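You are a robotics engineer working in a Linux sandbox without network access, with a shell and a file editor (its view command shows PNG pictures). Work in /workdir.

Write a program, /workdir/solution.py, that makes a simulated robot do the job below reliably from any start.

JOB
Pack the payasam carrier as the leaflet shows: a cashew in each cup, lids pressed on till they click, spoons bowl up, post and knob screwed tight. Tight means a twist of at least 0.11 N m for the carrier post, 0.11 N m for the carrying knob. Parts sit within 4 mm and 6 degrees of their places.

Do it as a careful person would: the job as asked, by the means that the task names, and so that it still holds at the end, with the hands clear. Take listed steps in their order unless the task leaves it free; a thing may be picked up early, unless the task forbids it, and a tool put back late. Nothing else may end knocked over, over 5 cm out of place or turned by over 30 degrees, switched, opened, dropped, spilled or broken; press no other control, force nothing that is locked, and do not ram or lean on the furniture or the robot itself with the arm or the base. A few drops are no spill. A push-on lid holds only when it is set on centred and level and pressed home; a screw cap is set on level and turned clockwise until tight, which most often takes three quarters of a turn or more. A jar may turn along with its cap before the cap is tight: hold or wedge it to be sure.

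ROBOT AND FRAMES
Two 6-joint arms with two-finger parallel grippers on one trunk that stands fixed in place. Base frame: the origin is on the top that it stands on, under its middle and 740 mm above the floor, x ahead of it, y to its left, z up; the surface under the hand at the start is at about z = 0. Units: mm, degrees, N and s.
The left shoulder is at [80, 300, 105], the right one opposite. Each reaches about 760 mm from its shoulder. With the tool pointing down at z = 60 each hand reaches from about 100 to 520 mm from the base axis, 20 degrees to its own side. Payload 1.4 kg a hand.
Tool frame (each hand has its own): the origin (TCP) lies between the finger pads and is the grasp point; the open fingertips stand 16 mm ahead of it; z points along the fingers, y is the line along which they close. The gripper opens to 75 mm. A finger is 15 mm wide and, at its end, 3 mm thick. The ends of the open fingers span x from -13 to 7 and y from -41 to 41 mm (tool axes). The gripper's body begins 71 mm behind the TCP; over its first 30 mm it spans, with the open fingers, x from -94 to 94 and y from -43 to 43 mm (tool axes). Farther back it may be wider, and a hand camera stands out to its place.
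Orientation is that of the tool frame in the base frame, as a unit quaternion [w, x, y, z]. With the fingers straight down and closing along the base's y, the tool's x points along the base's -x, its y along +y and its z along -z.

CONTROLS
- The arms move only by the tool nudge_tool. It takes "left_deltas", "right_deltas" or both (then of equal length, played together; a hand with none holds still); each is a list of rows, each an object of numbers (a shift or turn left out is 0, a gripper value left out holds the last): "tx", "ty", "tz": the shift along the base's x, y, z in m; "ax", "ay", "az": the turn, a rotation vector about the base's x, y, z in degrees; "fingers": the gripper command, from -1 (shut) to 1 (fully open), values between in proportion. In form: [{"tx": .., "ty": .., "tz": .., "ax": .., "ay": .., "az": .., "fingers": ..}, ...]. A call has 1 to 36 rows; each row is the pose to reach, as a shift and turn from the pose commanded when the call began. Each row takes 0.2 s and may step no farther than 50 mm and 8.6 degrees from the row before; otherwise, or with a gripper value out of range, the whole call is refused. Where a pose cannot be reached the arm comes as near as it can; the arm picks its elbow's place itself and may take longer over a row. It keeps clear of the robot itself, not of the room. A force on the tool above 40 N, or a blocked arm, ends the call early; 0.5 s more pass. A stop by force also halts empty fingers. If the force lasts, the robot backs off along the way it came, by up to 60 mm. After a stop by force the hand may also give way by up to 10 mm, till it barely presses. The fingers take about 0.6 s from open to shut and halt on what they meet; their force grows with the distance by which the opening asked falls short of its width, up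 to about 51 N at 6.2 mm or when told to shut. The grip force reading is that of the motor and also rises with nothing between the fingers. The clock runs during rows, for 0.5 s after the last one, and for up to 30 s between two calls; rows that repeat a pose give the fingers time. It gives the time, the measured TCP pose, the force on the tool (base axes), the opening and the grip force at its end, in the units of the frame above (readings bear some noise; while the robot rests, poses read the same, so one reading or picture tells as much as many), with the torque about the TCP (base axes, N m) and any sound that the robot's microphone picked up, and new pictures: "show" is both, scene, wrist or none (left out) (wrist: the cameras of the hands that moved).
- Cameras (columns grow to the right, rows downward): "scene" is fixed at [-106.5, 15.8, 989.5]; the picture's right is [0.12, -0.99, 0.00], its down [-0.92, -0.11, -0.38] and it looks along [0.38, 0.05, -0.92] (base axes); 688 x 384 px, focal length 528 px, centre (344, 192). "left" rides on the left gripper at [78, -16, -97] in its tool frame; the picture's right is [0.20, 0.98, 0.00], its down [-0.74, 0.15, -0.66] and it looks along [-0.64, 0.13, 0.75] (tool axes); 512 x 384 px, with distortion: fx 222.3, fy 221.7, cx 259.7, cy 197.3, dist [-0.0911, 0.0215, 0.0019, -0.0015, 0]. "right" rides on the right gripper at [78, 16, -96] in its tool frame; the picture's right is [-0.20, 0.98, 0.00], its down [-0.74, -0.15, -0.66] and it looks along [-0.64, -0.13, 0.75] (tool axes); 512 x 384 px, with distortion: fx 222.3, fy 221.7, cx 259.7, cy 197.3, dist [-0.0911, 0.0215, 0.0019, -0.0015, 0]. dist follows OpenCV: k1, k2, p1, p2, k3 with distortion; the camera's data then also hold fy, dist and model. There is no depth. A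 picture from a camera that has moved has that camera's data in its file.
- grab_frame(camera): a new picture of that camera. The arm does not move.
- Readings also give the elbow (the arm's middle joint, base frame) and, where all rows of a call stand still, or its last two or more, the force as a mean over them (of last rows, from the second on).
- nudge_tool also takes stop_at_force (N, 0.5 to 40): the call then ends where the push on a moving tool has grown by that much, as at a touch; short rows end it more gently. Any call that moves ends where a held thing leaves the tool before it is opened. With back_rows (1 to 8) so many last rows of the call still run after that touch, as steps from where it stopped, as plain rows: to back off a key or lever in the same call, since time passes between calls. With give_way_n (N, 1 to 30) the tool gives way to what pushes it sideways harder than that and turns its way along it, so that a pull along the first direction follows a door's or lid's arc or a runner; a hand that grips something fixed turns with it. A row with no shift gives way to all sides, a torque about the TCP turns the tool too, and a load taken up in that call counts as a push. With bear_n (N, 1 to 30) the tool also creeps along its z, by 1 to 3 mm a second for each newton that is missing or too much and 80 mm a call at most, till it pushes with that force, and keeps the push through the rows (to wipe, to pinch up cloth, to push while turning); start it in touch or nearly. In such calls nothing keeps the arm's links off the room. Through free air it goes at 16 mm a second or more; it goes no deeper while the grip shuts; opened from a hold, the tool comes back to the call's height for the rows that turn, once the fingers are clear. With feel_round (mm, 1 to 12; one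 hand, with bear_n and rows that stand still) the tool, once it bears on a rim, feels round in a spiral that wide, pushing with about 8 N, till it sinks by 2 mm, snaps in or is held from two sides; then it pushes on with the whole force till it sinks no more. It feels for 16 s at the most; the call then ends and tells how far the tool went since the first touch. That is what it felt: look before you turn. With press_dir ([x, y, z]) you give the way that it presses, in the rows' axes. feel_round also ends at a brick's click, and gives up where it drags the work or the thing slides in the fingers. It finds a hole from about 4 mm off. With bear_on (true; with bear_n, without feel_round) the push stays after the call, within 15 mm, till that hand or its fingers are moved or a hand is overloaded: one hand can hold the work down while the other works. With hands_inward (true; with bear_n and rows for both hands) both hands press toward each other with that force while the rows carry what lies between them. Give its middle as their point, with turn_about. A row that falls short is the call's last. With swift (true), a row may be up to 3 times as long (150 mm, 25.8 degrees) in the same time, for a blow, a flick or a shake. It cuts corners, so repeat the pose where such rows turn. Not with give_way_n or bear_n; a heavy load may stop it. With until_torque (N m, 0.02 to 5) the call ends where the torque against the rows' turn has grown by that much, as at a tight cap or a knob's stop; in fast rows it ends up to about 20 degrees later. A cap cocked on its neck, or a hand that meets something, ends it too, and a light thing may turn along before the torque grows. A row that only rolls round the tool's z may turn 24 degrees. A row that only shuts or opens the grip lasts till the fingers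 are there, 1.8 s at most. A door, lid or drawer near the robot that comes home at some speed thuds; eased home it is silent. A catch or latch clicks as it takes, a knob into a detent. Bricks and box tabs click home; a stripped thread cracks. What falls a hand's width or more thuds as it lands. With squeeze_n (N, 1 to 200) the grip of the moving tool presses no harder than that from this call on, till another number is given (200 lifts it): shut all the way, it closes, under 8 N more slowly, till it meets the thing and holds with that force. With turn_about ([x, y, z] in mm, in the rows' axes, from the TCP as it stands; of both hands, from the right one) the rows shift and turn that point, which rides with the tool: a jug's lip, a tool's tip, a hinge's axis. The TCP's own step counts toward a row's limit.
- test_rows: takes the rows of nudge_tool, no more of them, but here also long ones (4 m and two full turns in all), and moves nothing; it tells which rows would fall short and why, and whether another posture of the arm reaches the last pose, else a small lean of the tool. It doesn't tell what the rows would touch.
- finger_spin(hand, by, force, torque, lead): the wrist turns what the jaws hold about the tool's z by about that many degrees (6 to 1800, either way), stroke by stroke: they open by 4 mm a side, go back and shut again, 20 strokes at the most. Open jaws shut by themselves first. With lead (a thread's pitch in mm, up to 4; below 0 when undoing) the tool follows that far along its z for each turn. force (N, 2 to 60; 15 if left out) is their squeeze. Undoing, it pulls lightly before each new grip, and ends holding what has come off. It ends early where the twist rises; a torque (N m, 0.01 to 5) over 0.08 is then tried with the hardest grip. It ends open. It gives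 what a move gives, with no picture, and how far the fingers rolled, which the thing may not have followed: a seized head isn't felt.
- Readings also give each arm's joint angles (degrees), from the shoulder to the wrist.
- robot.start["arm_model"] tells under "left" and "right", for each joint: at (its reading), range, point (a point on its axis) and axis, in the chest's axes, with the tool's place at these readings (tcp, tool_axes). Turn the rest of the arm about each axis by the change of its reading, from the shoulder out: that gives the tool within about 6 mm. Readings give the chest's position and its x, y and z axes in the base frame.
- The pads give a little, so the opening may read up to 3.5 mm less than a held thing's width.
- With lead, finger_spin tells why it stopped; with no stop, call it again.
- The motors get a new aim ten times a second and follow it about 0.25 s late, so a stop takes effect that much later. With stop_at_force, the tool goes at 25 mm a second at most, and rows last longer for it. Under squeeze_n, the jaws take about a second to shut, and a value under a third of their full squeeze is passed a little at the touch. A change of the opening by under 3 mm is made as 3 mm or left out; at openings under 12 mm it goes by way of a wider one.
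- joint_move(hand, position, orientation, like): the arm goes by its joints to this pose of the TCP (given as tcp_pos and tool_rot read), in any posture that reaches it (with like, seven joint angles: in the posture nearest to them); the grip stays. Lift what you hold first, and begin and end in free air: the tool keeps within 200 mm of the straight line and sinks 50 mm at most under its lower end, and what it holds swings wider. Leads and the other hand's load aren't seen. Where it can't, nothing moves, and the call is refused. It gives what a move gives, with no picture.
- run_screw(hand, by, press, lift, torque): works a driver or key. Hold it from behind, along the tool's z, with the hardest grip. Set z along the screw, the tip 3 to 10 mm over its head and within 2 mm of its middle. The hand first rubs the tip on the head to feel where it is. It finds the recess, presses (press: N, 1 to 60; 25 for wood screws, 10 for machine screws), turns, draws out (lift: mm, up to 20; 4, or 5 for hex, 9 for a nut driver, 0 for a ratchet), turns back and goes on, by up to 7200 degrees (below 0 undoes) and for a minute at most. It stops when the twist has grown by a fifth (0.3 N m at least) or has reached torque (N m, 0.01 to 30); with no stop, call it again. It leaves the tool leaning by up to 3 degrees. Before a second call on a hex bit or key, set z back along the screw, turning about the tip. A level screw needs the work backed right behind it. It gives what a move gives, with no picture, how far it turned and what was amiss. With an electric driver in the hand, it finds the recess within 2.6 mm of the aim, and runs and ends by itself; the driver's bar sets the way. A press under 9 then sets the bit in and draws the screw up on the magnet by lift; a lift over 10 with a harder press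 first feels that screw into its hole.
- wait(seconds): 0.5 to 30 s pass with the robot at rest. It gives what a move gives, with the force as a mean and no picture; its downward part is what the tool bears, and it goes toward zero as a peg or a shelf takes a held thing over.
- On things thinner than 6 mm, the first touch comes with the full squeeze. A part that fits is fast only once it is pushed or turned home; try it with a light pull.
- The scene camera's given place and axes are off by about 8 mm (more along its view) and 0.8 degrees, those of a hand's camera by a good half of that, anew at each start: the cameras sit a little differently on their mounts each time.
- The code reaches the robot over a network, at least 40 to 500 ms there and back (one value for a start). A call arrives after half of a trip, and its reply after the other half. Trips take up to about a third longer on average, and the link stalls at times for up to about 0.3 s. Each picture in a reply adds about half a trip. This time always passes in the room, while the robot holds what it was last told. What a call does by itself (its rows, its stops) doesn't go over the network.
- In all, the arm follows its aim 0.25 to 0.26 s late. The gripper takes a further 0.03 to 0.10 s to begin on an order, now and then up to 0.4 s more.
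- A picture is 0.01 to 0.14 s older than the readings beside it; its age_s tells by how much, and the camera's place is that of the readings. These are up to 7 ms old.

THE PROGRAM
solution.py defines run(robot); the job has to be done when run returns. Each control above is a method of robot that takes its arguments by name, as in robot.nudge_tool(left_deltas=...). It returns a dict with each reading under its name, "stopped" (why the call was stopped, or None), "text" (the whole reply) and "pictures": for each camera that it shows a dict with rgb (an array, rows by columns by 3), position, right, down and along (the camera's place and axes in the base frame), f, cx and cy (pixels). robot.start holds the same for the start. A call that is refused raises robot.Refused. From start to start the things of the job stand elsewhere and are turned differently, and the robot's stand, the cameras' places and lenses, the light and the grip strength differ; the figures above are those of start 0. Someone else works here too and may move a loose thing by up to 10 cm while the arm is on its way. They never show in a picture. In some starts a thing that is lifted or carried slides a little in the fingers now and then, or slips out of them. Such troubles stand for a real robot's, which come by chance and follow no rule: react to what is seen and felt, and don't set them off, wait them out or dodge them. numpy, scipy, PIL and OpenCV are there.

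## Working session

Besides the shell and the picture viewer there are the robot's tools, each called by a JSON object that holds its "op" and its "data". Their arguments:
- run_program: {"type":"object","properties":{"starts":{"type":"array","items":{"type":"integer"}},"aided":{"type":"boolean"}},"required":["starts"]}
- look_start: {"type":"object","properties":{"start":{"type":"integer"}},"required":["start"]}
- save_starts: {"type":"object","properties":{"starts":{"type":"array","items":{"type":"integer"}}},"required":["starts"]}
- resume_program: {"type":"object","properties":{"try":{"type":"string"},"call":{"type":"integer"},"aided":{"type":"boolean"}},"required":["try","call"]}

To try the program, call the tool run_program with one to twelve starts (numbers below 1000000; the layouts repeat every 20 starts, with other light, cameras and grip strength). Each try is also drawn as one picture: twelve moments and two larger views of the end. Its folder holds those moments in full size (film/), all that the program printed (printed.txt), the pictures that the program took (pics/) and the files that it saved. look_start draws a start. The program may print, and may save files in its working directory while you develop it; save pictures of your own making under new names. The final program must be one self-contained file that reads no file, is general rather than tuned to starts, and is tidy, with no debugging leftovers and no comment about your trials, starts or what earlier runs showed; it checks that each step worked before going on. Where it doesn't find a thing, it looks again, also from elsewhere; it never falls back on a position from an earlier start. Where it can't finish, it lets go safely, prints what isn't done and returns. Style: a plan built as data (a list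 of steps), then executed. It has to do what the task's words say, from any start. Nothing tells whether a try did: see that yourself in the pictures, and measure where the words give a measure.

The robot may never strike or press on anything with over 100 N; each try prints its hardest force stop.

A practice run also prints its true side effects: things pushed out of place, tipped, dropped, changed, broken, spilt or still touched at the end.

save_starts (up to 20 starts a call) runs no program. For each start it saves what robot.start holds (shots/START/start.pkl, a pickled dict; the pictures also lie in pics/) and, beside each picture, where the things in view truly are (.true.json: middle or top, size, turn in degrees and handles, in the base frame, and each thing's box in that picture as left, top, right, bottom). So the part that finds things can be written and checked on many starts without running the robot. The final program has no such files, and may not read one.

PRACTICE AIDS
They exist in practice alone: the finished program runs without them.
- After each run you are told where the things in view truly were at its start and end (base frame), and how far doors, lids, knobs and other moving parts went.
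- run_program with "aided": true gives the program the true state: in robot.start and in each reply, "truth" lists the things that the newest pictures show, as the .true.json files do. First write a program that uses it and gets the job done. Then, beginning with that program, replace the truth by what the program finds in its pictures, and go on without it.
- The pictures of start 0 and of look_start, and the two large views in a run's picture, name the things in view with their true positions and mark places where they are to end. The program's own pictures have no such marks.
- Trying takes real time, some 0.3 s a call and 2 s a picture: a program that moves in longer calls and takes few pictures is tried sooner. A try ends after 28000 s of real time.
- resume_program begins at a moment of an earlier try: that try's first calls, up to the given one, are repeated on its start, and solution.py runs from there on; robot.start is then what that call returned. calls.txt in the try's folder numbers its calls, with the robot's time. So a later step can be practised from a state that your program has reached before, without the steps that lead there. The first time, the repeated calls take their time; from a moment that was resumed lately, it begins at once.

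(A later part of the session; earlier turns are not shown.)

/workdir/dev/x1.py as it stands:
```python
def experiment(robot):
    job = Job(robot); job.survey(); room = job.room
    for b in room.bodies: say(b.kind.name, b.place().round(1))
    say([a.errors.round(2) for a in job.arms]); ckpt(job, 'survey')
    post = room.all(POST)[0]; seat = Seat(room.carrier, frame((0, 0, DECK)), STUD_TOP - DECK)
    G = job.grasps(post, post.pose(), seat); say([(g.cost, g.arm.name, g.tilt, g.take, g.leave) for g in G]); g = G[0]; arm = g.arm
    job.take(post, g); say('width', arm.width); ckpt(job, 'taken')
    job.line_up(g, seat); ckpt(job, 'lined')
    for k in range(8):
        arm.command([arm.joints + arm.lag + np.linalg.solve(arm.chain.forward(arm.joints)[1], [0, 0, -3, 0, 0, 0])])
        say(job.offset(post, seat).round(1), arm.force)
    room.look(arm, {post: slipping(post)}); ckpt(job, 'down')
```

```bash
cd /workdir; ls; wc -l src/*.py dev/x1.py; cat build.sh; for r in runs/008_*; do echo == $r; cat $r/trace.txt | tail -30; done
```

```text
__pycache__
build.sh
dev
kin0.py
pics
runs
shots
solution.py
src
start0
v
  266 src/a_geo.py
  217 src/b_see.py
  200 src/c_arm.py
  271 src/d_room.py
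  221 src/e_job.py
   67 src/z_dev.py
   12 dev/x1.py
 1254 total
#!/bin/bash
cd /workdir; cat src/[a-e]_*.py > dev/prog.py
if [ "$1" = final ]; then cp dev/prog.py solution.py; else cat dev/prog.py src/z_dev.py $1 > solution.py; fi
python3 -m py_compile solution.py
== runs/008_start0
69 washer [ 368. -260.    4.]
69 stand [ 411. -138.    4.]
69 spoon [ 414. -138.    4.]
69 stand [411. -88.   4.]
69 spoon [414. -88.   4.]
69 stand [ 403. -298.    4.]
69 spoon [ 406. -298.    4.]
69 stand [ 411. -238.    4.]
69 spoon [ 414. -238.    4.]
69 cashew [310. 250.   4.]
69 cashew [228. 426.   4.]
69 cashew [298. 354.   4.]
69 cashew [302. 434.   4.]
69 [array([[ 0.21, -0.68,  0.02,  0.69,  0.94,  0.72],
       [ 0.  ,  0.65,  0.3 ,  1.02,  0.46,  0.  ],
       [ 0.16,  0.01,  0.02,  0.02,  0.11,  0.07],
       [ 0.  , -0.  , -0.  ,  0.  , -0.  , -0.  ]]), array([[-0.13, -0.09,  0.05,  0.78, -1.33,  1.54],
       [ 0.  ,  0.57,  0.33,  1.34,  0.04,  0.  ],
       [ 0.16,  0.06,  0.11,  0.03,  0.12,  0.05],
       [ 0.  , -0.04, -0.04, -0.09, -0.  , -0.01]])]
69 CKPT survey
69 Traceback (most recent call last):
  File "solution.py", line 1239, in run
    try: globals().get('experiment', _run)(rec)
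         ~~~~~~~~~~~~~~~~~~~~~~~~~~~~~~~~~^^^^^
  File "solution.py", line 1247, in experiment
    post = room.all(POST)[0]; seat = Seat(room.carrier, frame((0, 0, DECK)), STUD_TOP - DECK)
           ~~~~~~~~~~~~~~^^^
IndexError: list index out of range

== runs/008_start12
69 knob [ 356. -356.    4.]
69 washer [ 350. -298.    4.]
69 stand [ 407. -350.    4.]
69 spoon [ 410. -350.    4.]
69 stand [ 409. -290.    4.]
69 spoon [ 412. -290.    4.]
69 stand [ 413. -138.    4.]
69 spoon [ 416. -138.    4.]
69 stand [ 409. -240.    4.]
69 spoon [ 412. -240.    4.]
69 cashew [222. 340.   4.]
69 cashew [244. 374.   4.]
69 cashew [318. 306.   4.]
69 [array([[ 0.14, -0.65, -0.23,  0.18,  2.1 , -2.22],
       [ 0.  ,  0.92,  0.31,  0.97,  0.33,  0.  ],
       [ 0.17,  0.04,  0.  ,  0.  ,  0.08,  0.11],
       [ 0.  , -0.  , -0.  ,  0.  , -0.  , -0.  ]]), array([[ 0.62, -0.22,  0.67,  2.78,  1.36,  1.14],
       [ 0.  ,  0.55,  0.4 ,  1.04,  0.38,  0.  ],
       [ 0.18,  0.03,  0.07,  0.05,  0.09,  0.08],
       [ 0.04, -0.03, -0.03, -0.07, -0.1 , -0.04]])]
69 CKPT survey
69 Traceback (most recent call last):
  File "solution.py", line 1239, in run
    try: globals().get('experiment', _run)(rec)
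         ~~~~~~~~~~~~~~~~~~~~~~~~~~~~~~~~~^^^^^
  File "solution.py", line 1247, in experiment
    post = room.all(POST)[0]; seat = Seat(room.carrier, frame((0, 0, DECK)), STUD_TOP - DECK)
           ~~~~~~~~~~~~~~^^^
IndexError: list index out of range

== runs/008_start9
71 lid [ 323. -440.    4.]
71 lid [ 329. -356.    4.]
71 lid [ 245. -353.    4.]
71 knob [ 336. -568.    4.]
71 washer [ 332. -510.    4.]
71 stand [ 391. -504.    4.]
71 spoon [ 394. -504.    4.]
71 stand [237. -62.   4.]
71 spoon [240. -62.   4.]
71 stand [ 381. -562.    4.]
71 spoon [ 384. -562.    4.]
71 stand [ 397. -456.    4.]
71 spoon [ 400. -456.    4.]
71 [array([[-0.21, -0.67, -0.52, -4.27,  2.5 ,  1.41],
       [ 0.  ,  0.52,  0.22,  0.98, -0.01,  0.  ],
       [ 0.13,  0.02, -0.  ,  0.08,  0.13,  0.07],
       [-0.  , -0.  , -0.  , -0.01, -0.  ,  0.  ]]), array([[-2.98, -0.25,  0.46,  0.7 , -0.21,  0.03],
       [ 0.  ,  0.44,  0.26,  0.96,  0.38,  0.  ],
       [ 0.13,  0.03, -0.  ,  0.  ,  0.07,  0.07],
       [ 0.  , -0.04, -0.01,  0.01, -0.03,  0.  ]])]
71 CKPT survey
71 Traceback (most recent call last):
  File "solution.py", line 1239, in run
    try: globals().get('experiment', _run)(rec)
         ~~~~~~~~~~~~~~~~~~~~~~~~~~~~~~~~~^^^^^
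  File "solution.py", line 1247, in experiment
    post = room.all(POST)[0]; seat = Seat(room.carrier, frame((0, 0, DECK)), STUD_TOP - DECK)
           ~~~~~~~~~~~~~~^^^
IndexError: list index out of range
```

```bash
cd /workdir; cat src/a_geo.py
```

```text
"""Pack the payasam carrier as its leaflet shows.

Every part is found and followed in the hand cameras by fitting its outline.
One Kalman filter holds the parts' poses together with the arms' own errors,
so a hand is always steered relative to what its camera has just seen.
Lengths are in mm, angles in degrees; a twist is a shift and a rotation vector.
"""
from dataclasses import dataclass

import cv2
import numpy as np
from numpy.linalg import inv, norm, solve
from scipy.spatial.transform import Rotation

RAD = np.pi / 180
UP = np.array([0., 0., 1.])


class Trouble(Exception):
    """A step did not work out."""


# ---------------------------------------------------------------- geometry

def turn(vector):
    return Rotation.from_rotvec(np.asarray(vector, float) * RAD).as_matrix()


def spin(degrees):
    return turn(np.multiply.outer(degrees, UP))


def angles(matrix):
    return Rotation.from_matrix(matrix).as_rotvec() / RAD


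def frame(place=(0, 0, 0), axes=np.eye(3)):
    place = np.asarray(place, float)
    pose = np.zeros(np.broadcast_shapes(place.shape[:-1], axes.shape[:-2]) + (4, 4))
    pose[..., :3, :3], pose[..., :3, 3], pose[..., 3, 3] = axes, place, 1
    return pose


def apply(pose, points):
    points = np.asarray(points, float)
    if pose.ndim == 2:
        return points @ pose[:3, :3].T + pose[:3, 3]
    return points @ pose[:, :3, :3].transpose(0, 2, 1) + pose[:, None, :3, 3]


def twisted(pose, twist, about=None):
    about = pose[:3, 3] if about is None else about
    return frame(about + twist[:3], turn(twist[3:])) @ frame(-about) @ pose


def between(start, end):
    """The twist, about the start's origin, that leads from one pose to another."""
    rotation = end[..., :3, :3] @ start[..., :3, :3].swapaxes(-1, -2)
    return np.concatenate([end[..., :3, 3] - start[..., :3, 3], angles(rotation)], -1)


def lever(offset):
    """Restates a twist about a point that lies this far away."""
    matrix = np.eye(6)
    matrix[:3, 3:] = np.cross(np.eye(3), offset).T * RAD
    return matrix


def spread(*sigma):
    return np.diag(np.square(np.array(sigma, float)))


def unit(vectors):
    return vectors / (norm(vectors, axis=-1, keepdims=True) + 1e-12)


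def bearing(vector):
    return np.arctan2(vector[..., 1], vector[..., 0]) / RAD


def wrapped(degrees, period=360):
    return (degrees + period / 2) % period - period / 2


def pointing(yaw, tilt):
    """Tool axes: fingers down, leant forward by tilt, then turned by yaw."""
    return spin(yaw) @ turn(np.multiply.outer(tilt, [0, -1, 0])) @ np.diag([-1., 1, -1])


def righting(axis):
    """The least rotation that brings this axis upright."""
    return turn(unit(np.cross(axis, UP)) * np.arccos(np.clip(axis[2], -1, 1)) / RAD)


def lean(pose):
    return np.arccos(np.clip(pose[2, 2], -1, 1)) / RAD


# ------------------------------------------------------------------ shapes

class Lathe:
    """A round solid, given by (radius, height) from its foot round to its top."""

    def __init__(self, profile, at=(0, 0), smooth=()):
        self.profile, self.at = np.array(profile, float), np.array([*at, 0.])
        self.corners = [i for i, (r, _) in enumerate(profile) if r > 0 and i not in smooth]
        self.runs = np.diff(self.profile, axis=0)
        self.normals = unit(self.runs[:, ::-1] * [1, -1])
        self.bands = np.c_[np.tile(at, (len(self.runs), 1)), self.profile[:-1], self.runs]

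    def outline(self, eye, step):
        """Points of its corners and silhouette, their tangents and outward normals."""
        eye, found = eye - self.at, []
        for i in self.corners:
            r, z = self.profile[i]
            a = np.linspace(0, 2 * np.pi, max(10, int(2 * np.pi * r / step)), endpoint=False)
            out = np.c_[np.cos(a), np.sin(a), 0 * a]
            nr, nz = unit(self.normals[max(i - 1, 0):i + 1].sum(0))
            found.append((r * out + z * UP, np.cross(UP, out), nr * out + nz * UP))
        for start, run, (nr, nz) in zip(self.profile, self.runs, self.normals):
            graze = (nr * start[0] + nz * (start[1] - eye[2])) / (nr * norm(eye[:2]) + 1e-9)
            count = int(norm(run) / step + 0.3)
            if nr < 0.3 or abs(graze) >= 1 or not count:
                continue
            r, z = (start + np.outer((np.arange(count) + 0.5) / count, run)).T[..., None]
            for a in bearing(eye) * RAD + np.arccos(graze) * np.array([-1, 1]):
                out = np.tile([np.cos(a), np.sin(a), 0], (count, 1))
                found.append((r * out + z * UP, unit(run[0] * out + run[1] * UP), nr * out + nz * UP))
        points, tangents, normals = map(np.vstack, zip(*found))
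        return points + self.at, tangents, normals


class Wire:
    """A line through (x, y, z, radius) knots: a bent rod, or a bare edge."""
    bands = np.zeros((0, 6))

    def __init__(self, knots):
        self.knots = np.array(knots, float)
        self.run = np.r_[0, np.cumsum(norm(np.diff(self.knots[:, :3], axis=0), axis=1))]

    def outline(self, eye, step):
        count = max(3, int(self.run[-1] / step))
        along = (np.arange(count) + 0.5) / count * self.run[-1]
        ends = [np.stack([np.interp(along + d, self.run, c) for c in self.knots.T], 1) for d in (-0.3, 0.3)]
        side = unit(np.cross(ends[1][:, :3] - ends[0][:, :3], eye - ends[0][:, :3]))
        signs = (-1, 1) if self.knots[:, 3].any() else (1,)
        a, b = (np.vstack([end[:, :3] + s * side * end[:, 3:] for s in signs]) for end in ends)
        return (a + b) / 2, unit(b - a), unit(eye - a)


class Shape:
    def __init__(self, *pieces):
        self.pieces = pieces
        self.bands = np.vstack([piece.bands for piece in pieces])
        self.cloud = self.outline(np.array([300., 200, 100]), 5)[0]
        low, high = self.cloud.min(0), self.cloud.max(0)
        self.radius, self.height = norm(self.cloud[:, :2], axis=1).max(), high[2]
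        self.middle = np.array([0, 0, (low[2] + high[2]) / 2])
        self.size = norm(self.cloud - self.middle, axis=1).max()

    def outline(self, eye, step):
        return [np.vstack(x) for x in zip(*(piece.outline(eye, step) for piece in self.pieces))]

    def hides(self, points, eye):
        """Which points lie behind one of its conical bands, seen from the eye."""
        cx, cy, r0, z0, dr, dz = self.bands.T
        dz = np.where(dz == 0, 1e-3, dz)
        (x, y, z), (u, v, w) = points.T[..., None], (eye - points).T[..., None]
        x, y, r, s = x - cx, y - cy, r0 + dr / dz * (z - z0), dr / dz * w
        a, b, c = u * u + v * v - s * s, x * u + y * v - r * s, x * x + y * y - r * r
        with np.errstate(all='ignore'):
            t = (np.multiply.outer([-1, 1], np.sqrt(b * b - a * c)) - b) / a
            part = (z + t * w - z0) / dz
        return ((t > 0) & (t < 1) & (part >= 0) & (part <= 1)).any((0, 2))


def arc(start, end, count):
    a = np.linspace(start, end, count) * RAD
    return np.cos(a), np.sin(a)


def patch(radius, low, high):
    """A spiral of points on which a thing's colour is sampled."""
    return np.c_[np.transpose(arc(0, 1510, 12)) * np.linspace(0.6, 1, 12)[:, None] * radius,
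                 np.linspace(low, high, 12)]


# Colours as (log red/green, log green/blue, log brightness): the mean and its spread.
STEEL = (0, 0.02, 0), (0.13, 0.14, 1.2)
MIRROR = (0, 0.04, 0), (0.22, 0.18, 1.0)
PAYASAM = (0.4, 0.85, 0), (0.13, 0.3, 1.0)
NUT = (0.14, 0.46, 0.6), (0.1, 0.15, 0.6)
ORANGE = (0.56, 0.8, 0.5), (0.17, 0.33, 0.8)
CREAM = (0.02, 0.03, 0.55), (0.12, 0.14, 0.6)
BLACK = (0.03, 0.03, -1.2), (0.17, 0.17, 0.7)

DECK = 6.2
RINGS = [(x, y) for x in (-40.15, 40.15) for y in (-40.15, 40.15)]
TUBES = [(78, 0), (0, 78), (-78, 0), (0, -78)]
RING_TOP, TUBE_TOP, STUD_TOP = 18.7, 43.4, 17.2
TRAY_FLOOR, TRAY_RIM = 4.0, 12.0


@dataclass(eq=False)
class Kind:
    """A kind of thing: how it looks and how it is gripped."""
    name: str
    shape: Shape
    count: int = 1
    patch: np.ndarray = None
    tint: tuple = STEEL
    yaws: tuple = (0,)      # the turns at which it is looked for
    clear: float = 0.3      # the support above which a fit of its outline is believed
    tips: float = 1.3       # how high above its foot the fingertips take it
    width: float = 0
    squeeze: float = 25
    sides: tuple = ()       # the hand's yaws that suit it; any, if it is round


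CARRIER = Kind(
    'carrier',
    Shape(Lathe([(95.8, 0), (95.8, DECK), (0, DECK)], smooth=[0]),
          Lathe([(3.6, DECK), (3.6, STUD_TOP), (0, STUD_TOP)]),
          *(Lathe([(24, DECK + 0.1), (24.7, RING_TOP), (22.8, DECK + 0.1)], at) for at in RINGS),
          *(Lathe([(7.3, DECK + 0.1), (7.3, TUBE_TOP), (6.8, TUBE_TOP), (6.8, DECK)], at, [2, 3]) for at in TUBES)),
    patch=patch(90, 6, 6), yaws=range(0, 90, 15))
POST = Kind(
    'post', Shape(Lathe([(8.75, 0), (8.75, 60.6), (3.7, 60.6), (3.7, 90.5), (2.9, 92), (0, 92)], smooth=[3])),
    patch=patch(3, 10, 55), tint=MIRROR, clear=0.22, tips=32, width=17.5, squeeze=40)
CUP = Kind(
    'cup', Shape(Lathe([(21.4, 0), (25.8, 52.9), (26.1, 54.6), (24, 54.6), (24.5, 39.6), (0, 39.6)], smooth=[1])),
    count=4, patch=patch(10, 48, 48), tint=PAYASAM, tips=34, width=51)
CASHEW = Kind(
    'cashew',
    Shape(Wire([(8.4 * c, 8.4 * s - 4, 4.5, 2.6 + 1.9 * max(s, 0) ** 0.7) for c, s in zip(*arc(-8, 188, 15))])),
    count=4, patch=np.c_[np.transpose(arc(25, 155, 6)) * 8.4 - (0, 4), [5.5] * 6], tint=NUT,
    yaws=range(0, 360, 30), width=14, squeeze=6, sides=(0, 180, 15, 195, -15, 165))
LID = Kind(
    'lid', Shape(Lathe([(28.7, 0), (28.7, 11.8), (0, 11.8)])),
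    count=4, patch=patch(22, 12, 12), tint=ORANGE, tips=1.8, width=58, squeeze=20)
PLATE = Kind(
    'plate', Shape(Lathe([(47.3, 0), (47.3, 4), (10, 1.6), (10, 11.6), (4.3, 11.6), (4.3, 0)], smooth=[0, 5])),
    patch=patch(40, 2, 2), tips=3.2, width=20, squeeze=40)
WASHER = Kind(
    'washer', Shape(Lathe([(11, 0), (11, 7.8), (4, 7.8), (4, 0)], smooth=[3])),
    patch=patch(8.5, 7, 7), tint=CREAM, width=22)
KNOB = Kind(
    'knob', Shape(Lathe([(12.3, 0), (9.7, 18.9), (16.4, 25.7), (16.4, 36.8), (0, 40)], smooth=[1])),
    patch=patch(9, 15, 36), tint=BLACK, tips=22, width=32, squeeze=40)
SPOON = Kind(
    'spoon',
    Shape(Wire([(0, 10.1 * c, 86.7 + 16.7 * s, 0) for c, s in zip(*arc(-72, 252, 28))]),
          *(Wire([(0, 3 * s, 70, 0), (0, 4.6 * s, 30, 0), (0, 5 * s, 3, 0)]) for s in (-1, 1))),
    count=4, patch=patch(2, 78, 96), tint=MIRROR, clear=0.22, tips=76, width=4, sides=(90, -90))
STAND = Kind('stand', Shape(Lathe([(7.1, 0), (7.1, 35), (6, 35), (6, 0)], smooth=[2, 3])))

# The right hand as seen by its camera; the left one is its mirror image.
CAMERA_MOUNT = frame((78.2, 16.1, -97.2), Rotation.from_matrix(
    [[-0.2033, -0.7383, -0.6431], [0.9791, -0.1533, -0.1336], [0, -0.6568, 0.7541]]).as_matrix())
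FINGER_EDGES = (
    [(-65.9, 3.3, -55), (-5.8, -0.3, 12.6), (6.2, 0.3, 13.8), (6.2, 2.8, 13.8),
     (6.75, 7.5, -13.9), (6.5, 25.2, -55.7), (6.5, 25.2, -60)],
    [(-56.5, -2.4, -45), (-5.8, 0.3, 12.6), (6.2, -0.3, 13.8), (6.2, -2.8, 13.8),
     (7.2, -6.8, -14.1), (6.5, -22.85, -50.7), (5.1, -24.25, -66)])
FULL_OPENING = 75.0
TIP = np.array([2., 0, 15])
```

```bash
cd /workdir; cat src/b_see.py
```

```text
# -------------------------------------------------------------- estimation

class Belief:
    """The joint covariance of everything that is estimated; each node keeps its own mean."""

    def __init__(self):
        self.cov, self.nodes = np.zeros((0, 0)), []

    def enrol(self, node, cov):
        node.slot = slice(len(self.cov), len(self.cov) + len(cov))
        self.cov = np.pad(self.cov, (0, len(cov)))
        self.nodes.append(node)
        self.loosen(node, cov)

    def loosen(self, node, cov):
        self.cov[node.slot, node.slot] += cov

    def reset(self, node, cov):
        self.cov[node.slot] = self.cov[:, node.slot] = 0
        self.loosen(node, cov)

    def update(self, rows, weight, pull):
        """Takes in evidence, in information form, on these combinations of the state."""
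        cross = self.cov @ rows.T
        gain = cross @ inv(np.eye(len(rows)) + weight @ rows @ cross)
        self.cov -= gain @ weight @ cross.T
        self.cov = (self.cov + self.cov.T) / 2
        change = gain @ pull
        for node in self.nodes:
            node.correct(change[node.slot])


class Body:
    """A rigid thing that rests in the room or rides on a parent (the carrier or a hand)."""

    def __init__(self, belief, kind, local, cov, parent=None):
        self.belief, self.kind, self.local, self.parent = belief, kind, local, parent
        self.misses = 0
        belief.enrol(self, cov)

    def base(self):
        return self.parent.pose() if self.parent else np.eye(4)

    def pose(self):
        return self.base() @ self.local

    def place(self):
        return self.pose()[:3, 3]

    def middle(self):
        return apply(self.pose(), self.kind.shape.middle)

    def correct(self, twist):
        self.local = twisted(self.local, twist)

    def sway(self, point):
        """How its own twist, given in the parent's axes, moves it about a point of the room."""
        return lever(point - self.place()) @ np.kron(np.eye(2), self.base()[:3, :3])

    def motion(self, point):
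        rows = self.parent.motion(point) if self.parent else np.zeros((6, len(self.belief.cov)))
        rows[:, self.slot] += self.sway(point)
        return rows

    def attach(self, parent, pose, cov):
        self.parent, self.misses = parent, 0
        self.local = inv(self.base()) @ pose
        self.belief.reset(self, cov)


class Shot:
    """One picture of a hand camera, prepared for fitting outlines."""

    def __init__(self, picture, camera):
        self.lens = picture['f'], picture['fy'], picture['cx'], picture['cy'], picture['dist']
        self.camera = camera
        rgb = picture['rgb'].astype(np.float32) + 8
        self.image = cv2.GaussianBlur(20 * np.sqrt(rgb), (0, 0), 0.6)
        gx, gy = (cv2.Sobel(self.image, -1, *order) / 8 for order in ((1, 0), (0, 1)))
        xx, xy, yy = (gx * gx).sum(2), (gx * gy).sum(2), (gy * gy).sum(2)
        c, s = (v[:, None, None].astype(np.float32) for v in arc(0, 157.5, 8))
        slope = np.sqrt(np.maximum(xx * c * c + 2 * xy * c * s + yy * s * s, 0))
        slope = np.minimum(slope / 18, 1)
        self.ridges = {0: slope - np.roll(slope, 4, 0)}
        red, green, blue = np.log(cv2.GaussianBlur(rgb, (0, 0), 0.8)).transpose(2, 0, 1)
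        bright = np.maximum(red, green)
        self.tint = np.dstack([red - green, green - blue, bright - np.median(bright[:280])])
        self.arm, self.fits, self.unexplained = None, {}, None
        self.free = np.pad(np.ones(np.subtract(red.shape, 8), np.uint8), 4)

    def shows(self, body):
        fit = self.fits.get(body)
        return bool(fit and fit.support > body.kind.clear and fit.share > 0.2)

    def ridge(self, blur):
        """For eight directions, how clearly an edge runs across each pixel."""
        if blur not in self.ridges:
            self.ridges[blur] = np.array([cv2.GaussianBlur(m, (0, 0), blur) for m in self.ridges[0]])
        return self.ridges[blur]

    def project(self, points):
        fx, fy, cx, cy, (k1, k2, p1, p2, _) = self.lens
        local = (points - self.camera[:3, 3]) @ self.camera[:3, :3]
        x, y = (local[..., i] / np.maximum(local[..., 2], 1) for i in (0, 1))
        r2 = np.minimum(x * x + y * y, 4)
        scale = 1 + k1 * r2 + k2 * r2 * r2
        return np.stack([fx * (x * scale + 2 * p1 * x * y + p2 * (r2 + 2 * x * x)) + cx,
                         fy * (y * scale + 2 * p2 * x * y + p1 * (r2 + 2 * y * y)) + cy], -1)

    def index(self, pixels):
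        rows, columns = self.free.shape
        return (np.clip(pixels[..., 1] + 0.5, 0, rows - 1).astype(int),
                np.clip(pixels[..., 0] + 0.5, 0, columns - 1).astype(int))

    def blot(self, mask, points, margin):
        """Clears the mask where the convex hull of these points shows."""
        hull = cv2.convexHull(np.clip(self.project(points), -2000, 2000).astype(np.int32))
        cv2.fillPoly(mask, [hull], 0)
        cv2.polylines(mask, [hull], True, 0, 2 * margin + 1)

    def across(self, points, tangents):
        """The pixels of outline points, the picture's normals there, and their direction bins."""
        pixels = self.project(points)
        normals = unit(self.project(points + 0.1 * tangents) - pixels)[:, ::-1] * [-1, 1]
        return pixels, normals, np.round(bearing(normals) / 22.5).astype(int) % 8

    def flow(self, points, about):
        """How the points' pixels move under a twist."""
        moves = np.concatenate([np.tile(np.eye(3), (len(points), 1, 1)),
                                np.cross(np.eye(3), (points - about)[:, None]) * RAD], 1)
        pixels = self.project(points)[:, None]
        return (self.project(points[:, None] + 0.05 * moves) - pixels).transpose(0, 2, 1) / 0.05

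    def edges(self, pixels, normals, reach=5):
        """Offsets along the normals, and the strength of the edge that peaks at each."""
        offsets = np.arange(-reach - 1, reach + 1.1, 0.5)
        line = pixels[:, None] + offsets[:, None] * normals[:, None]
        beside = normals[:, None, ::-1] * [-1, 1]
        strip = sum(cv2.remap(self.image, (line + k * beside).astype(np.float32), None, cv2.INTER_CUBIC,
                              borderMode=cv2.BORDER_REPLICATE) for k in (-1, 0, 1)) / 3
        slope = norm(strip[:, 2:] - strip[:, :-2], axis=2)
        a, b, c = slope[:, :-2], slope[:, 1:-1], slope[:, 2:]
        shift = np.clip(0.25 * (a - c) / np.minimum(a - 2 * b + c, -1e-6), -0.5, 0.5)
        return offsets[2:-2] + shift, np.where((b > a) & (b >= c) & (b > 4), b, 0)

    def align(self, pixels, bins, flow, cov, seed):
        """The twist within this covariance that lays an outline best on the picture's edges."""
        values, vectors = np.linalg.eigh(cov)
        root = vectors * np.sqrt(np.maximum(values, 1e-9))
        pick = slice(None, None, len(pixels) // 150 + 1)
        pixels, bins, flow = pixels[pick], bins[pick], flow[pick] @ root
        doubt = np.sqrt(np.square(flow).sum((1, 2)).mean())
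        if doubt < 0.8:
            return np.zeros(6)
        random = np.random.default_rng(seed)
        tries = random.normal(size=(int(np.clip(500 * doubt, 600, 5000)), 6)) * 1.4
        for blur in (3, 2, 2, 2, 1, 1, 1) if doubt > 6 else (2, 1, 1, 1) if doubt > 3 else (1, 1):
            moved = pixels + (tries @ flow.reshape(-1, 6).T).reshape(len(tries), -1, 2)
            score = self.ridge(blur)[(bins, *self.index(moved))].mean(1) - 0.002 * np.square(tries).sum(1)
            best = tries[np.argsort(-score)[:20]]
            scatter = random.normal(size=(400, 20)) @ (best - best.mean(0)) / 4.5
            tries = np.vstack([best, best[random.integers(10, size=400)] + 0.7 * scatter])
        return root @ best[0]


@dataclass
class Match:
    """An outline fitted to a picture: the twist found, what it tells, and how well it fits."""
    twist: np.ndarray
    weight: np.ndarray
    pull: np.ndarray
    support: float
    share: float
    length: int


def outline(shot, shape, pose, screens=(), pitch=2.5):
    """The outline of a shape that a shot can show, and what share of the whole that is."""
    eye = shot.camera[:3, 3]
    near = apply(inv(pose), eye)
    points, tangents, normals = shape.outline(near, pitch * norm(near - shape.middle) / shot.lens[0])
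    keep = ~shape.hides(points + 0.3 * normals, near)
    whole = keep.sum()
    points, tangents, normals = apply(pose, points), tangents @ pose[:3, :3].T, normals @ pose[:3, :3].T
    keep &= shot.free[shot.index(shot.project(points))] > 0
    for screen, where in screens:
        into = inv(where)
        keep[keep] = ~screen.hides(apply(into, points[keep] + 0.4 * normals[keep]), apply(into, eye))
    return points[keep], tangents[keep], keep.sum() / max(whole, 1)


def match(shot, shape, pose, cov, screens=(), seed=0):
    """Fits a shape, whose twist about its middle has this covariance; None if it is out of sight."""
    about, twist = apply(pose, shape.middle), np.zeros(6)
    for coarse in (True, False):
        points, tangents, share = outline(shot, shape, twisted(pose, twist, about), screens)
        if len(points) < 12:
            return None
        pixels, normals, bins = shot.across(points, tangents)
        flow = shot.flow(points, about + twist[:3])
        if coarse:
            twist = shot.align(pixels, bins, flow, cov, seed)
    start, rows, each = twist, np.einsum('ki,kij->kj', normals, flow), np.arange(len(points))
    offsets, strength = shot.edges(pixels, normals)
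    for scale in (1.5, 1.2, 1.0, 0.9, 0.9):
        gaps = offsets - (rows @ (twist - start))[:, None]
        best = (np.sqrt(strength) * np.exp(-0.5 * (gaps / scale) ** 2)).argmax(1)
        gap, clear = gaps[each, best], np.minimum(strength[each, best] / 15, 1)
        trust = clear / (1 + (gap / (0.55 * scale)) ** 2) ** 1.5 / 0.5 ** 2
        weight, pull = rows.T @ (rows * trust[:, None]), rows.T @ (trust * (gap + rows @ twist))
        twist = cov @ solve(np.eye(6) + weight @ cov, pull)
    found = shot.index(pixels + flow @ (twist - start))
    support = np.mean(np.maximum(shot.ridge(0)[(bins, *found)], 0) * (abs(gap) < 1))
    floor = inv(np.eye(6) + weight @ spread(0.15, 0.15, 0.25, 0.2, 0.2, 0.2))
    return Match(twist, floor @ weight, floor @ pull, support, share, len(points))
```

```bash
cd /workdir; cat src/c_arm.py
```

```text
# -------------------------------------------------------------------- arms

JOINTS = [0, 1, 3, 4, 5, 6]
FRICTION_LAG = np.array([0.22, 0.5, 0.45, 0.28, 0.35, 0.35])
STICKING_LAG = np.array([0.5, 1.0, 0.9, 0.7, 0.8, 0.8])
WOBBLE = np.array([0.07, 0.08, 0.08, 0.15, 0.15, 0.15])


class Chain:
    """An arm's nominal kinematics, for many postures at once."""

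    def __init__(self, model, chest):
        self.zero = np.array(model['at'])[JOINTS]
        self.low, self.high = np.array(model['range'])[JOINTS].T + [[0, 0, 20, 0, 0, 0], [0] * 6]
        self.axes = unit(np.array(model['axis'])[JOINTS])
        self.points = np.array(model['point'])[JOINTS] + chest
        self.tool = frame(np.array(model['tcp']) + chest,
                          Rotation.from_matrix(np.transpose(model['tool_axes'])).as_matrix())

    def forward(self, joints):
        """The tool's pose, and its twist for one degree of each joint."""
        pose, axes, points = frame(np.zeros(joints.shape[:-1] + (3,))), [], []
        for j, (axis, point) in enumerate(zip(self.axes, self.points)):
            axes.append(pose[..., :3, :3] @ axis)
            points.append(pose[..., :3, :3] @ point + pose[..., :3, 3])
            a, skew = (joints[..., j, None, None] - self.zero[j]) * RAD, np.cross(np.eye(3), axis)
            rotation = np.eye(3) + np.sin(a) * skew + (1 - np.cos(a)) * (skew @ skew)
            pose = pose @ frame(point - rotation @ point, rotation)
        pose, axes, points = pose @ self.tool, np.stack(axes, -2), np.stack(points, -2)
        moves = np.concatenate([np.cross(axes, pose[..., None, :3, 3] - points) * RAD, axes], -1)
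        return pose, moves.swapaxes(-1, -2)

    def inverse(self, goals):
        """Elbow-up postures for these tool poses, and whether each one gets there."""
        heading = bearing(goals[:, :3, 3] - self.points[0])
        joints = np.tile([0, 15, 90, 65, 90, 0.], (len(goals), 1))
        joints[:, 0] = heading * self.axes[0, 2]
        joints[:, 5] = wrapped(bearing(goals[:, :3, 1]) - 90 - heading) * np.sign(self.axes[5, 2])
        scale = np.array([1, 1, 1, 3.5, 3.5, 3.5])
        for _ in range(20):
            pose, moves = self.forward(joints)
            error, moves = between(pose, goals) * scale, moves * scale[:, None]
            if abs(error).max() < 0.02:
                break
            back = moves.transpose(0, 2, 1)
            joints = joints + np.clip(solve(back @ moves + 0.01 * np.eye(6), back @ error[..., None])[..., 0], -15, 15)
        return joints, norm(error, axis=1) < 1


class Arm:
    """One arm: its readings, an estimate of how they err, and moves that allow for friction.

    A joint truly stands off its reading by a fixed offset, a sag under gravity,
    the play in its gears and a wobble that changes as it moves.
    """

    def __init__(self, robot, name, belief):
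        self.robot, self.name, self.belief = robot, name, belief
        self.side = 1 if name == 'left' else -1
        self.chain = Chain(robot.start['arm_model'][name], np.array(robot.start['chest position']))
        self.errors = np.array([[0] * 6, [0, 1, 0.3, 1, 0, 0], [0.14, 0.04, 0.04, 0.04, 0.06, 0.08], [0] * 6])
        self.shift, self.slack, self.lag = np.zeros(3), np.zeros(6), np.zeros(6)
        self.joints, self.held = np.array(robot.start[name + '_joint angles'])[JOINTS], None
        belief.enrol(self, spread(0.8, 0.8, 0.8, 3.5, 3.5, 4, 0, 0.5, 0.4, 0.6, 0.6, 0, *[0.07] * 6, *WOBBLE, 12, 12, 12))
        self.read(robot.start)
        belief.update(self.motion(self.place())[:3], np.eye(3) / 25, (self.reading[:3, 3] - self.place()) / 25)
        mirror = np.diag([1., -self.side, 1, 1])
        self.camera = Body(belief, None, mirror @ CAMERA_MOUNT @ np.diag([-self.side, 1, 1, 1]),
                           spread(3.5, 2.5, 4.5, 0.3, 0.3, 0.3), self)

    def read(self, reply):
        w, x, y, z = reply[self.name + '_tool_rot']
        self.reading = frame(reply[self.name + '_tcp_pos'], Rotation.from_quat([x, y, z, w]).as_matrix())
        joints = np.array(reply[self.name + '_joint angles'])[JOINTS]
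        pose, moves = self.chain.forward(joints)
        joints = joints + solve(moves.T @ moves + spread(*[2] * 6), moves.T @ between(pose, self.reading))
        moved, self.joints = joints - self.joints, joints
        self.width, self.force = reply[self.name + '_grip_width'], np.array(reply[self.name + '_ft_force'])
        self.torque = np.array(reply[self.name + '_ft_torque'])
        self.slack = np.clip(self.slack + moved / 0.15, -1, 1)
        self.lag = self.lag - moved
        kept = np.exp(-abs(moved) / 6 - norm(moved) / 30)
        wobble = np.arange(18, 24) + self.slot.start
        self.errors[3] *= kept
        self.belief.cov[wobble] *= kept[:, None]
        self.belief.cov[:, wobble] *= kept
        self.belief.cov[wobble, wobble] += (1 - kept ** 2) * WOBBLE ** 2
        self.known = None

    def correct(self, change):
        self.errors, self.shift = self.errors + change[:24].reshape(4, 6), self.shift + change[24:]
        self.known = None

    def factors(self, joints):
        """What the offset, sag, play and wobble of each joint are multiplied by."""
        pose, moves = self.chain.forward(joints)
        sink = 120 * np.cross(moves[..., 3:, :], pose[..., :3, 2:3], axis=-2)[..., 2, :] - moves[..., 2, :] / RAD
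        return np.stack(np.broadcast_arrays(1, sink / 300, -self.slack, 1), -2)

    def truly(self, joints):
        pose, moves = self.chain.forward(joints + (self.factors(joints) * self.errors).sum(-2))
        return frame(self.shift) @ pose, moves

    def pose(self):
        self.known = self.known or self.truly(self.joints)
        return self.known[0]

    def place(self):
        return self.pose()[:3, 3]

    def motion(self, point):
        moves = lever(point - self.place()) @ self.known[1]
        rows = np.zeros((6, len(self.belief.cov)))
        rows[:, self.slot] = np.hstack([moves * f for f in self.factors(self.joints)] + [np.eye(6, 3)])
        return rows

    def heading(self, point):
        return bearing(point - self.chain.points[0])

    def postures(self, goals):
        """Joint readings at which the tool truly has these poses, and their distance from the limits."""
        joints, solved = self.chain.inverse(frame(-self.shift) @ goals.reshape(-1, 4, 4))
        joints = joints - (self.factors(joints) * self.errors).sum(-2)
        margin = np.minimum(joints - self.chain.low, self.chain.high - joints).min(1)
        return joints, np.where(solved, margin, -99)

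    def reaching(self, goals):
        """Postures for these poses, the tool leant outward as far as it takes to get there."""
        goals = goals.reshape(-1, 4, 4)
        axes = spin(self.heading(goals[:, :3, 3])) @ [0, -1, 0]
        tilts = np.arange(0, 50, 2.5)
        leant = np.array([frame(goals[:, :3, 3], turn(axes * t) @ goals[:, :3, :3]) for t in tilts])
        joints, margin = self.postures(leant)
        fits = margin.reshape(len(tilts), -1) > 1.5
        if not fits.any(0).all():
            raise Trouble(f'a place is out of the {self.name} arm\'s reach')
        return joints.reshape(len(tilts), -1, 6)[fits.argmax(0), np.arange(len(goals))]

    def finger_edges(self):
        return [(np.array(edge) + [0, s * self.width / 2, 0]) * [1, -self.side, 1]
                for s, edge in zip((1, -1), FINGER_EDGES)]

    def drive(self, path, pace=30, opening=None, pressing=False, **options):
        """Runs through postures, this many mm a row, and returns the last reply."""
        postures, lag, commands = [self.joints], self.lag, []
        for goal in np.reshape(path, (-1, 6)):
            gap = between(*self.chain.forward(np.array([postures[-1], goal]))[0])
            count = int(max(norm(gap[:3]) / pace, norm(gap[3:]) / 5.5)) + 1
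            way = np.sign(goal - postures[-1]) * (abs(goal - postures[-1]) > 0.06)
            ahead = np.clip(way * lag, FRICTION_LAG, STICKING_LAG if count == 1 else FRICTION_LAG)
            lag = np.where(way, way * ahead, np.clip(lag, -STICKING_LAG, STICKING_LAG))
            postures += list(np.linspace(postures[-1], goal, count + 1)[1:])
            commands += [posture + lag for posture in postures[-count:]]
        reply = self.command(commands, opening, **options)
        if not pressing:
            self.lag = np.clip(self.lag, -STICKING_LAG, STICKING_LAG)
        return reply

    def command(self, commands, opening=None, **options):
        """Sends joint aims as rows, counted from the aim that stands."""
        fingers = {} if opening is None else {'fingers': float(np.clip(2 * opening / FULL_OPENING - 1, -1, 1))}
        aims = [self.joints + self.lag]
        for aim in commands:
            gap = between(*self.chain.forward(np.array([aims[-1], aim]))[0])
            aims += list(np.linspace(aims[-1], aim, int(max(norm(gap[:3]) / 45, norm(gap[3:]) / 8)) + 2)[1:])
        for first in range(0, len(aims) - 1, 36):
            batch = np.array(aims[first:first + 37])
            poses = self.chain.forward(batch)[0]
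            twists = between(poses[0], poses[1:]) * [0.001, 0.001, 0.001, 1, 1, 1]
            rows = [dict(zip(('tx', 'ty', 'tz', 'ax', 'ay', 'az'), map(float, t)), **fingers) for t in twists]
            reply = self.robot.nudge_tool(**{self.name + '_deltas': rows}, **options)
            self.lag = batch[-1] - self.joints
            self.read(reply)
            if reply['stopped']:
                self.lag = np.zeros(6)
                break
        return reply

    def grip(self, opening, **options):
        return self.command([self.joints + self.lag], opening, **options)

    def settle(self, goal, tolerance, point=(0, 0, 0), pace=12):
        """Homes in on a nearby pose until a point of the tool is this close to its place."""
        for attempt in range(8):
            error = between(self.pose(), goal)
            error[:3] = apply(goal, point) - apply(self.pose(), point)
            aside = norm(error[:2])
            level = abs(error[2]) < max(1.2, tolerance) and norm(error[3:]) < max(1.1, tolerance)
            if level and aside < tolerance + 0.08 * attempt:
                break
            if level and aside < 3:
                moves = lever(apply(self.pose(), point) - self.place()) @ self.known[1]
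                joints = self.joints.copy()
                joints[[0, 3]] += solve(moves[:2, [0, 3]], error[:2])
                joints = joints if joints[3] < self.chain.high[3] - 1 else self.reaching(goal)
            else:
                joints = self.reaching(goal)
            self.drive(joints, pace)
```

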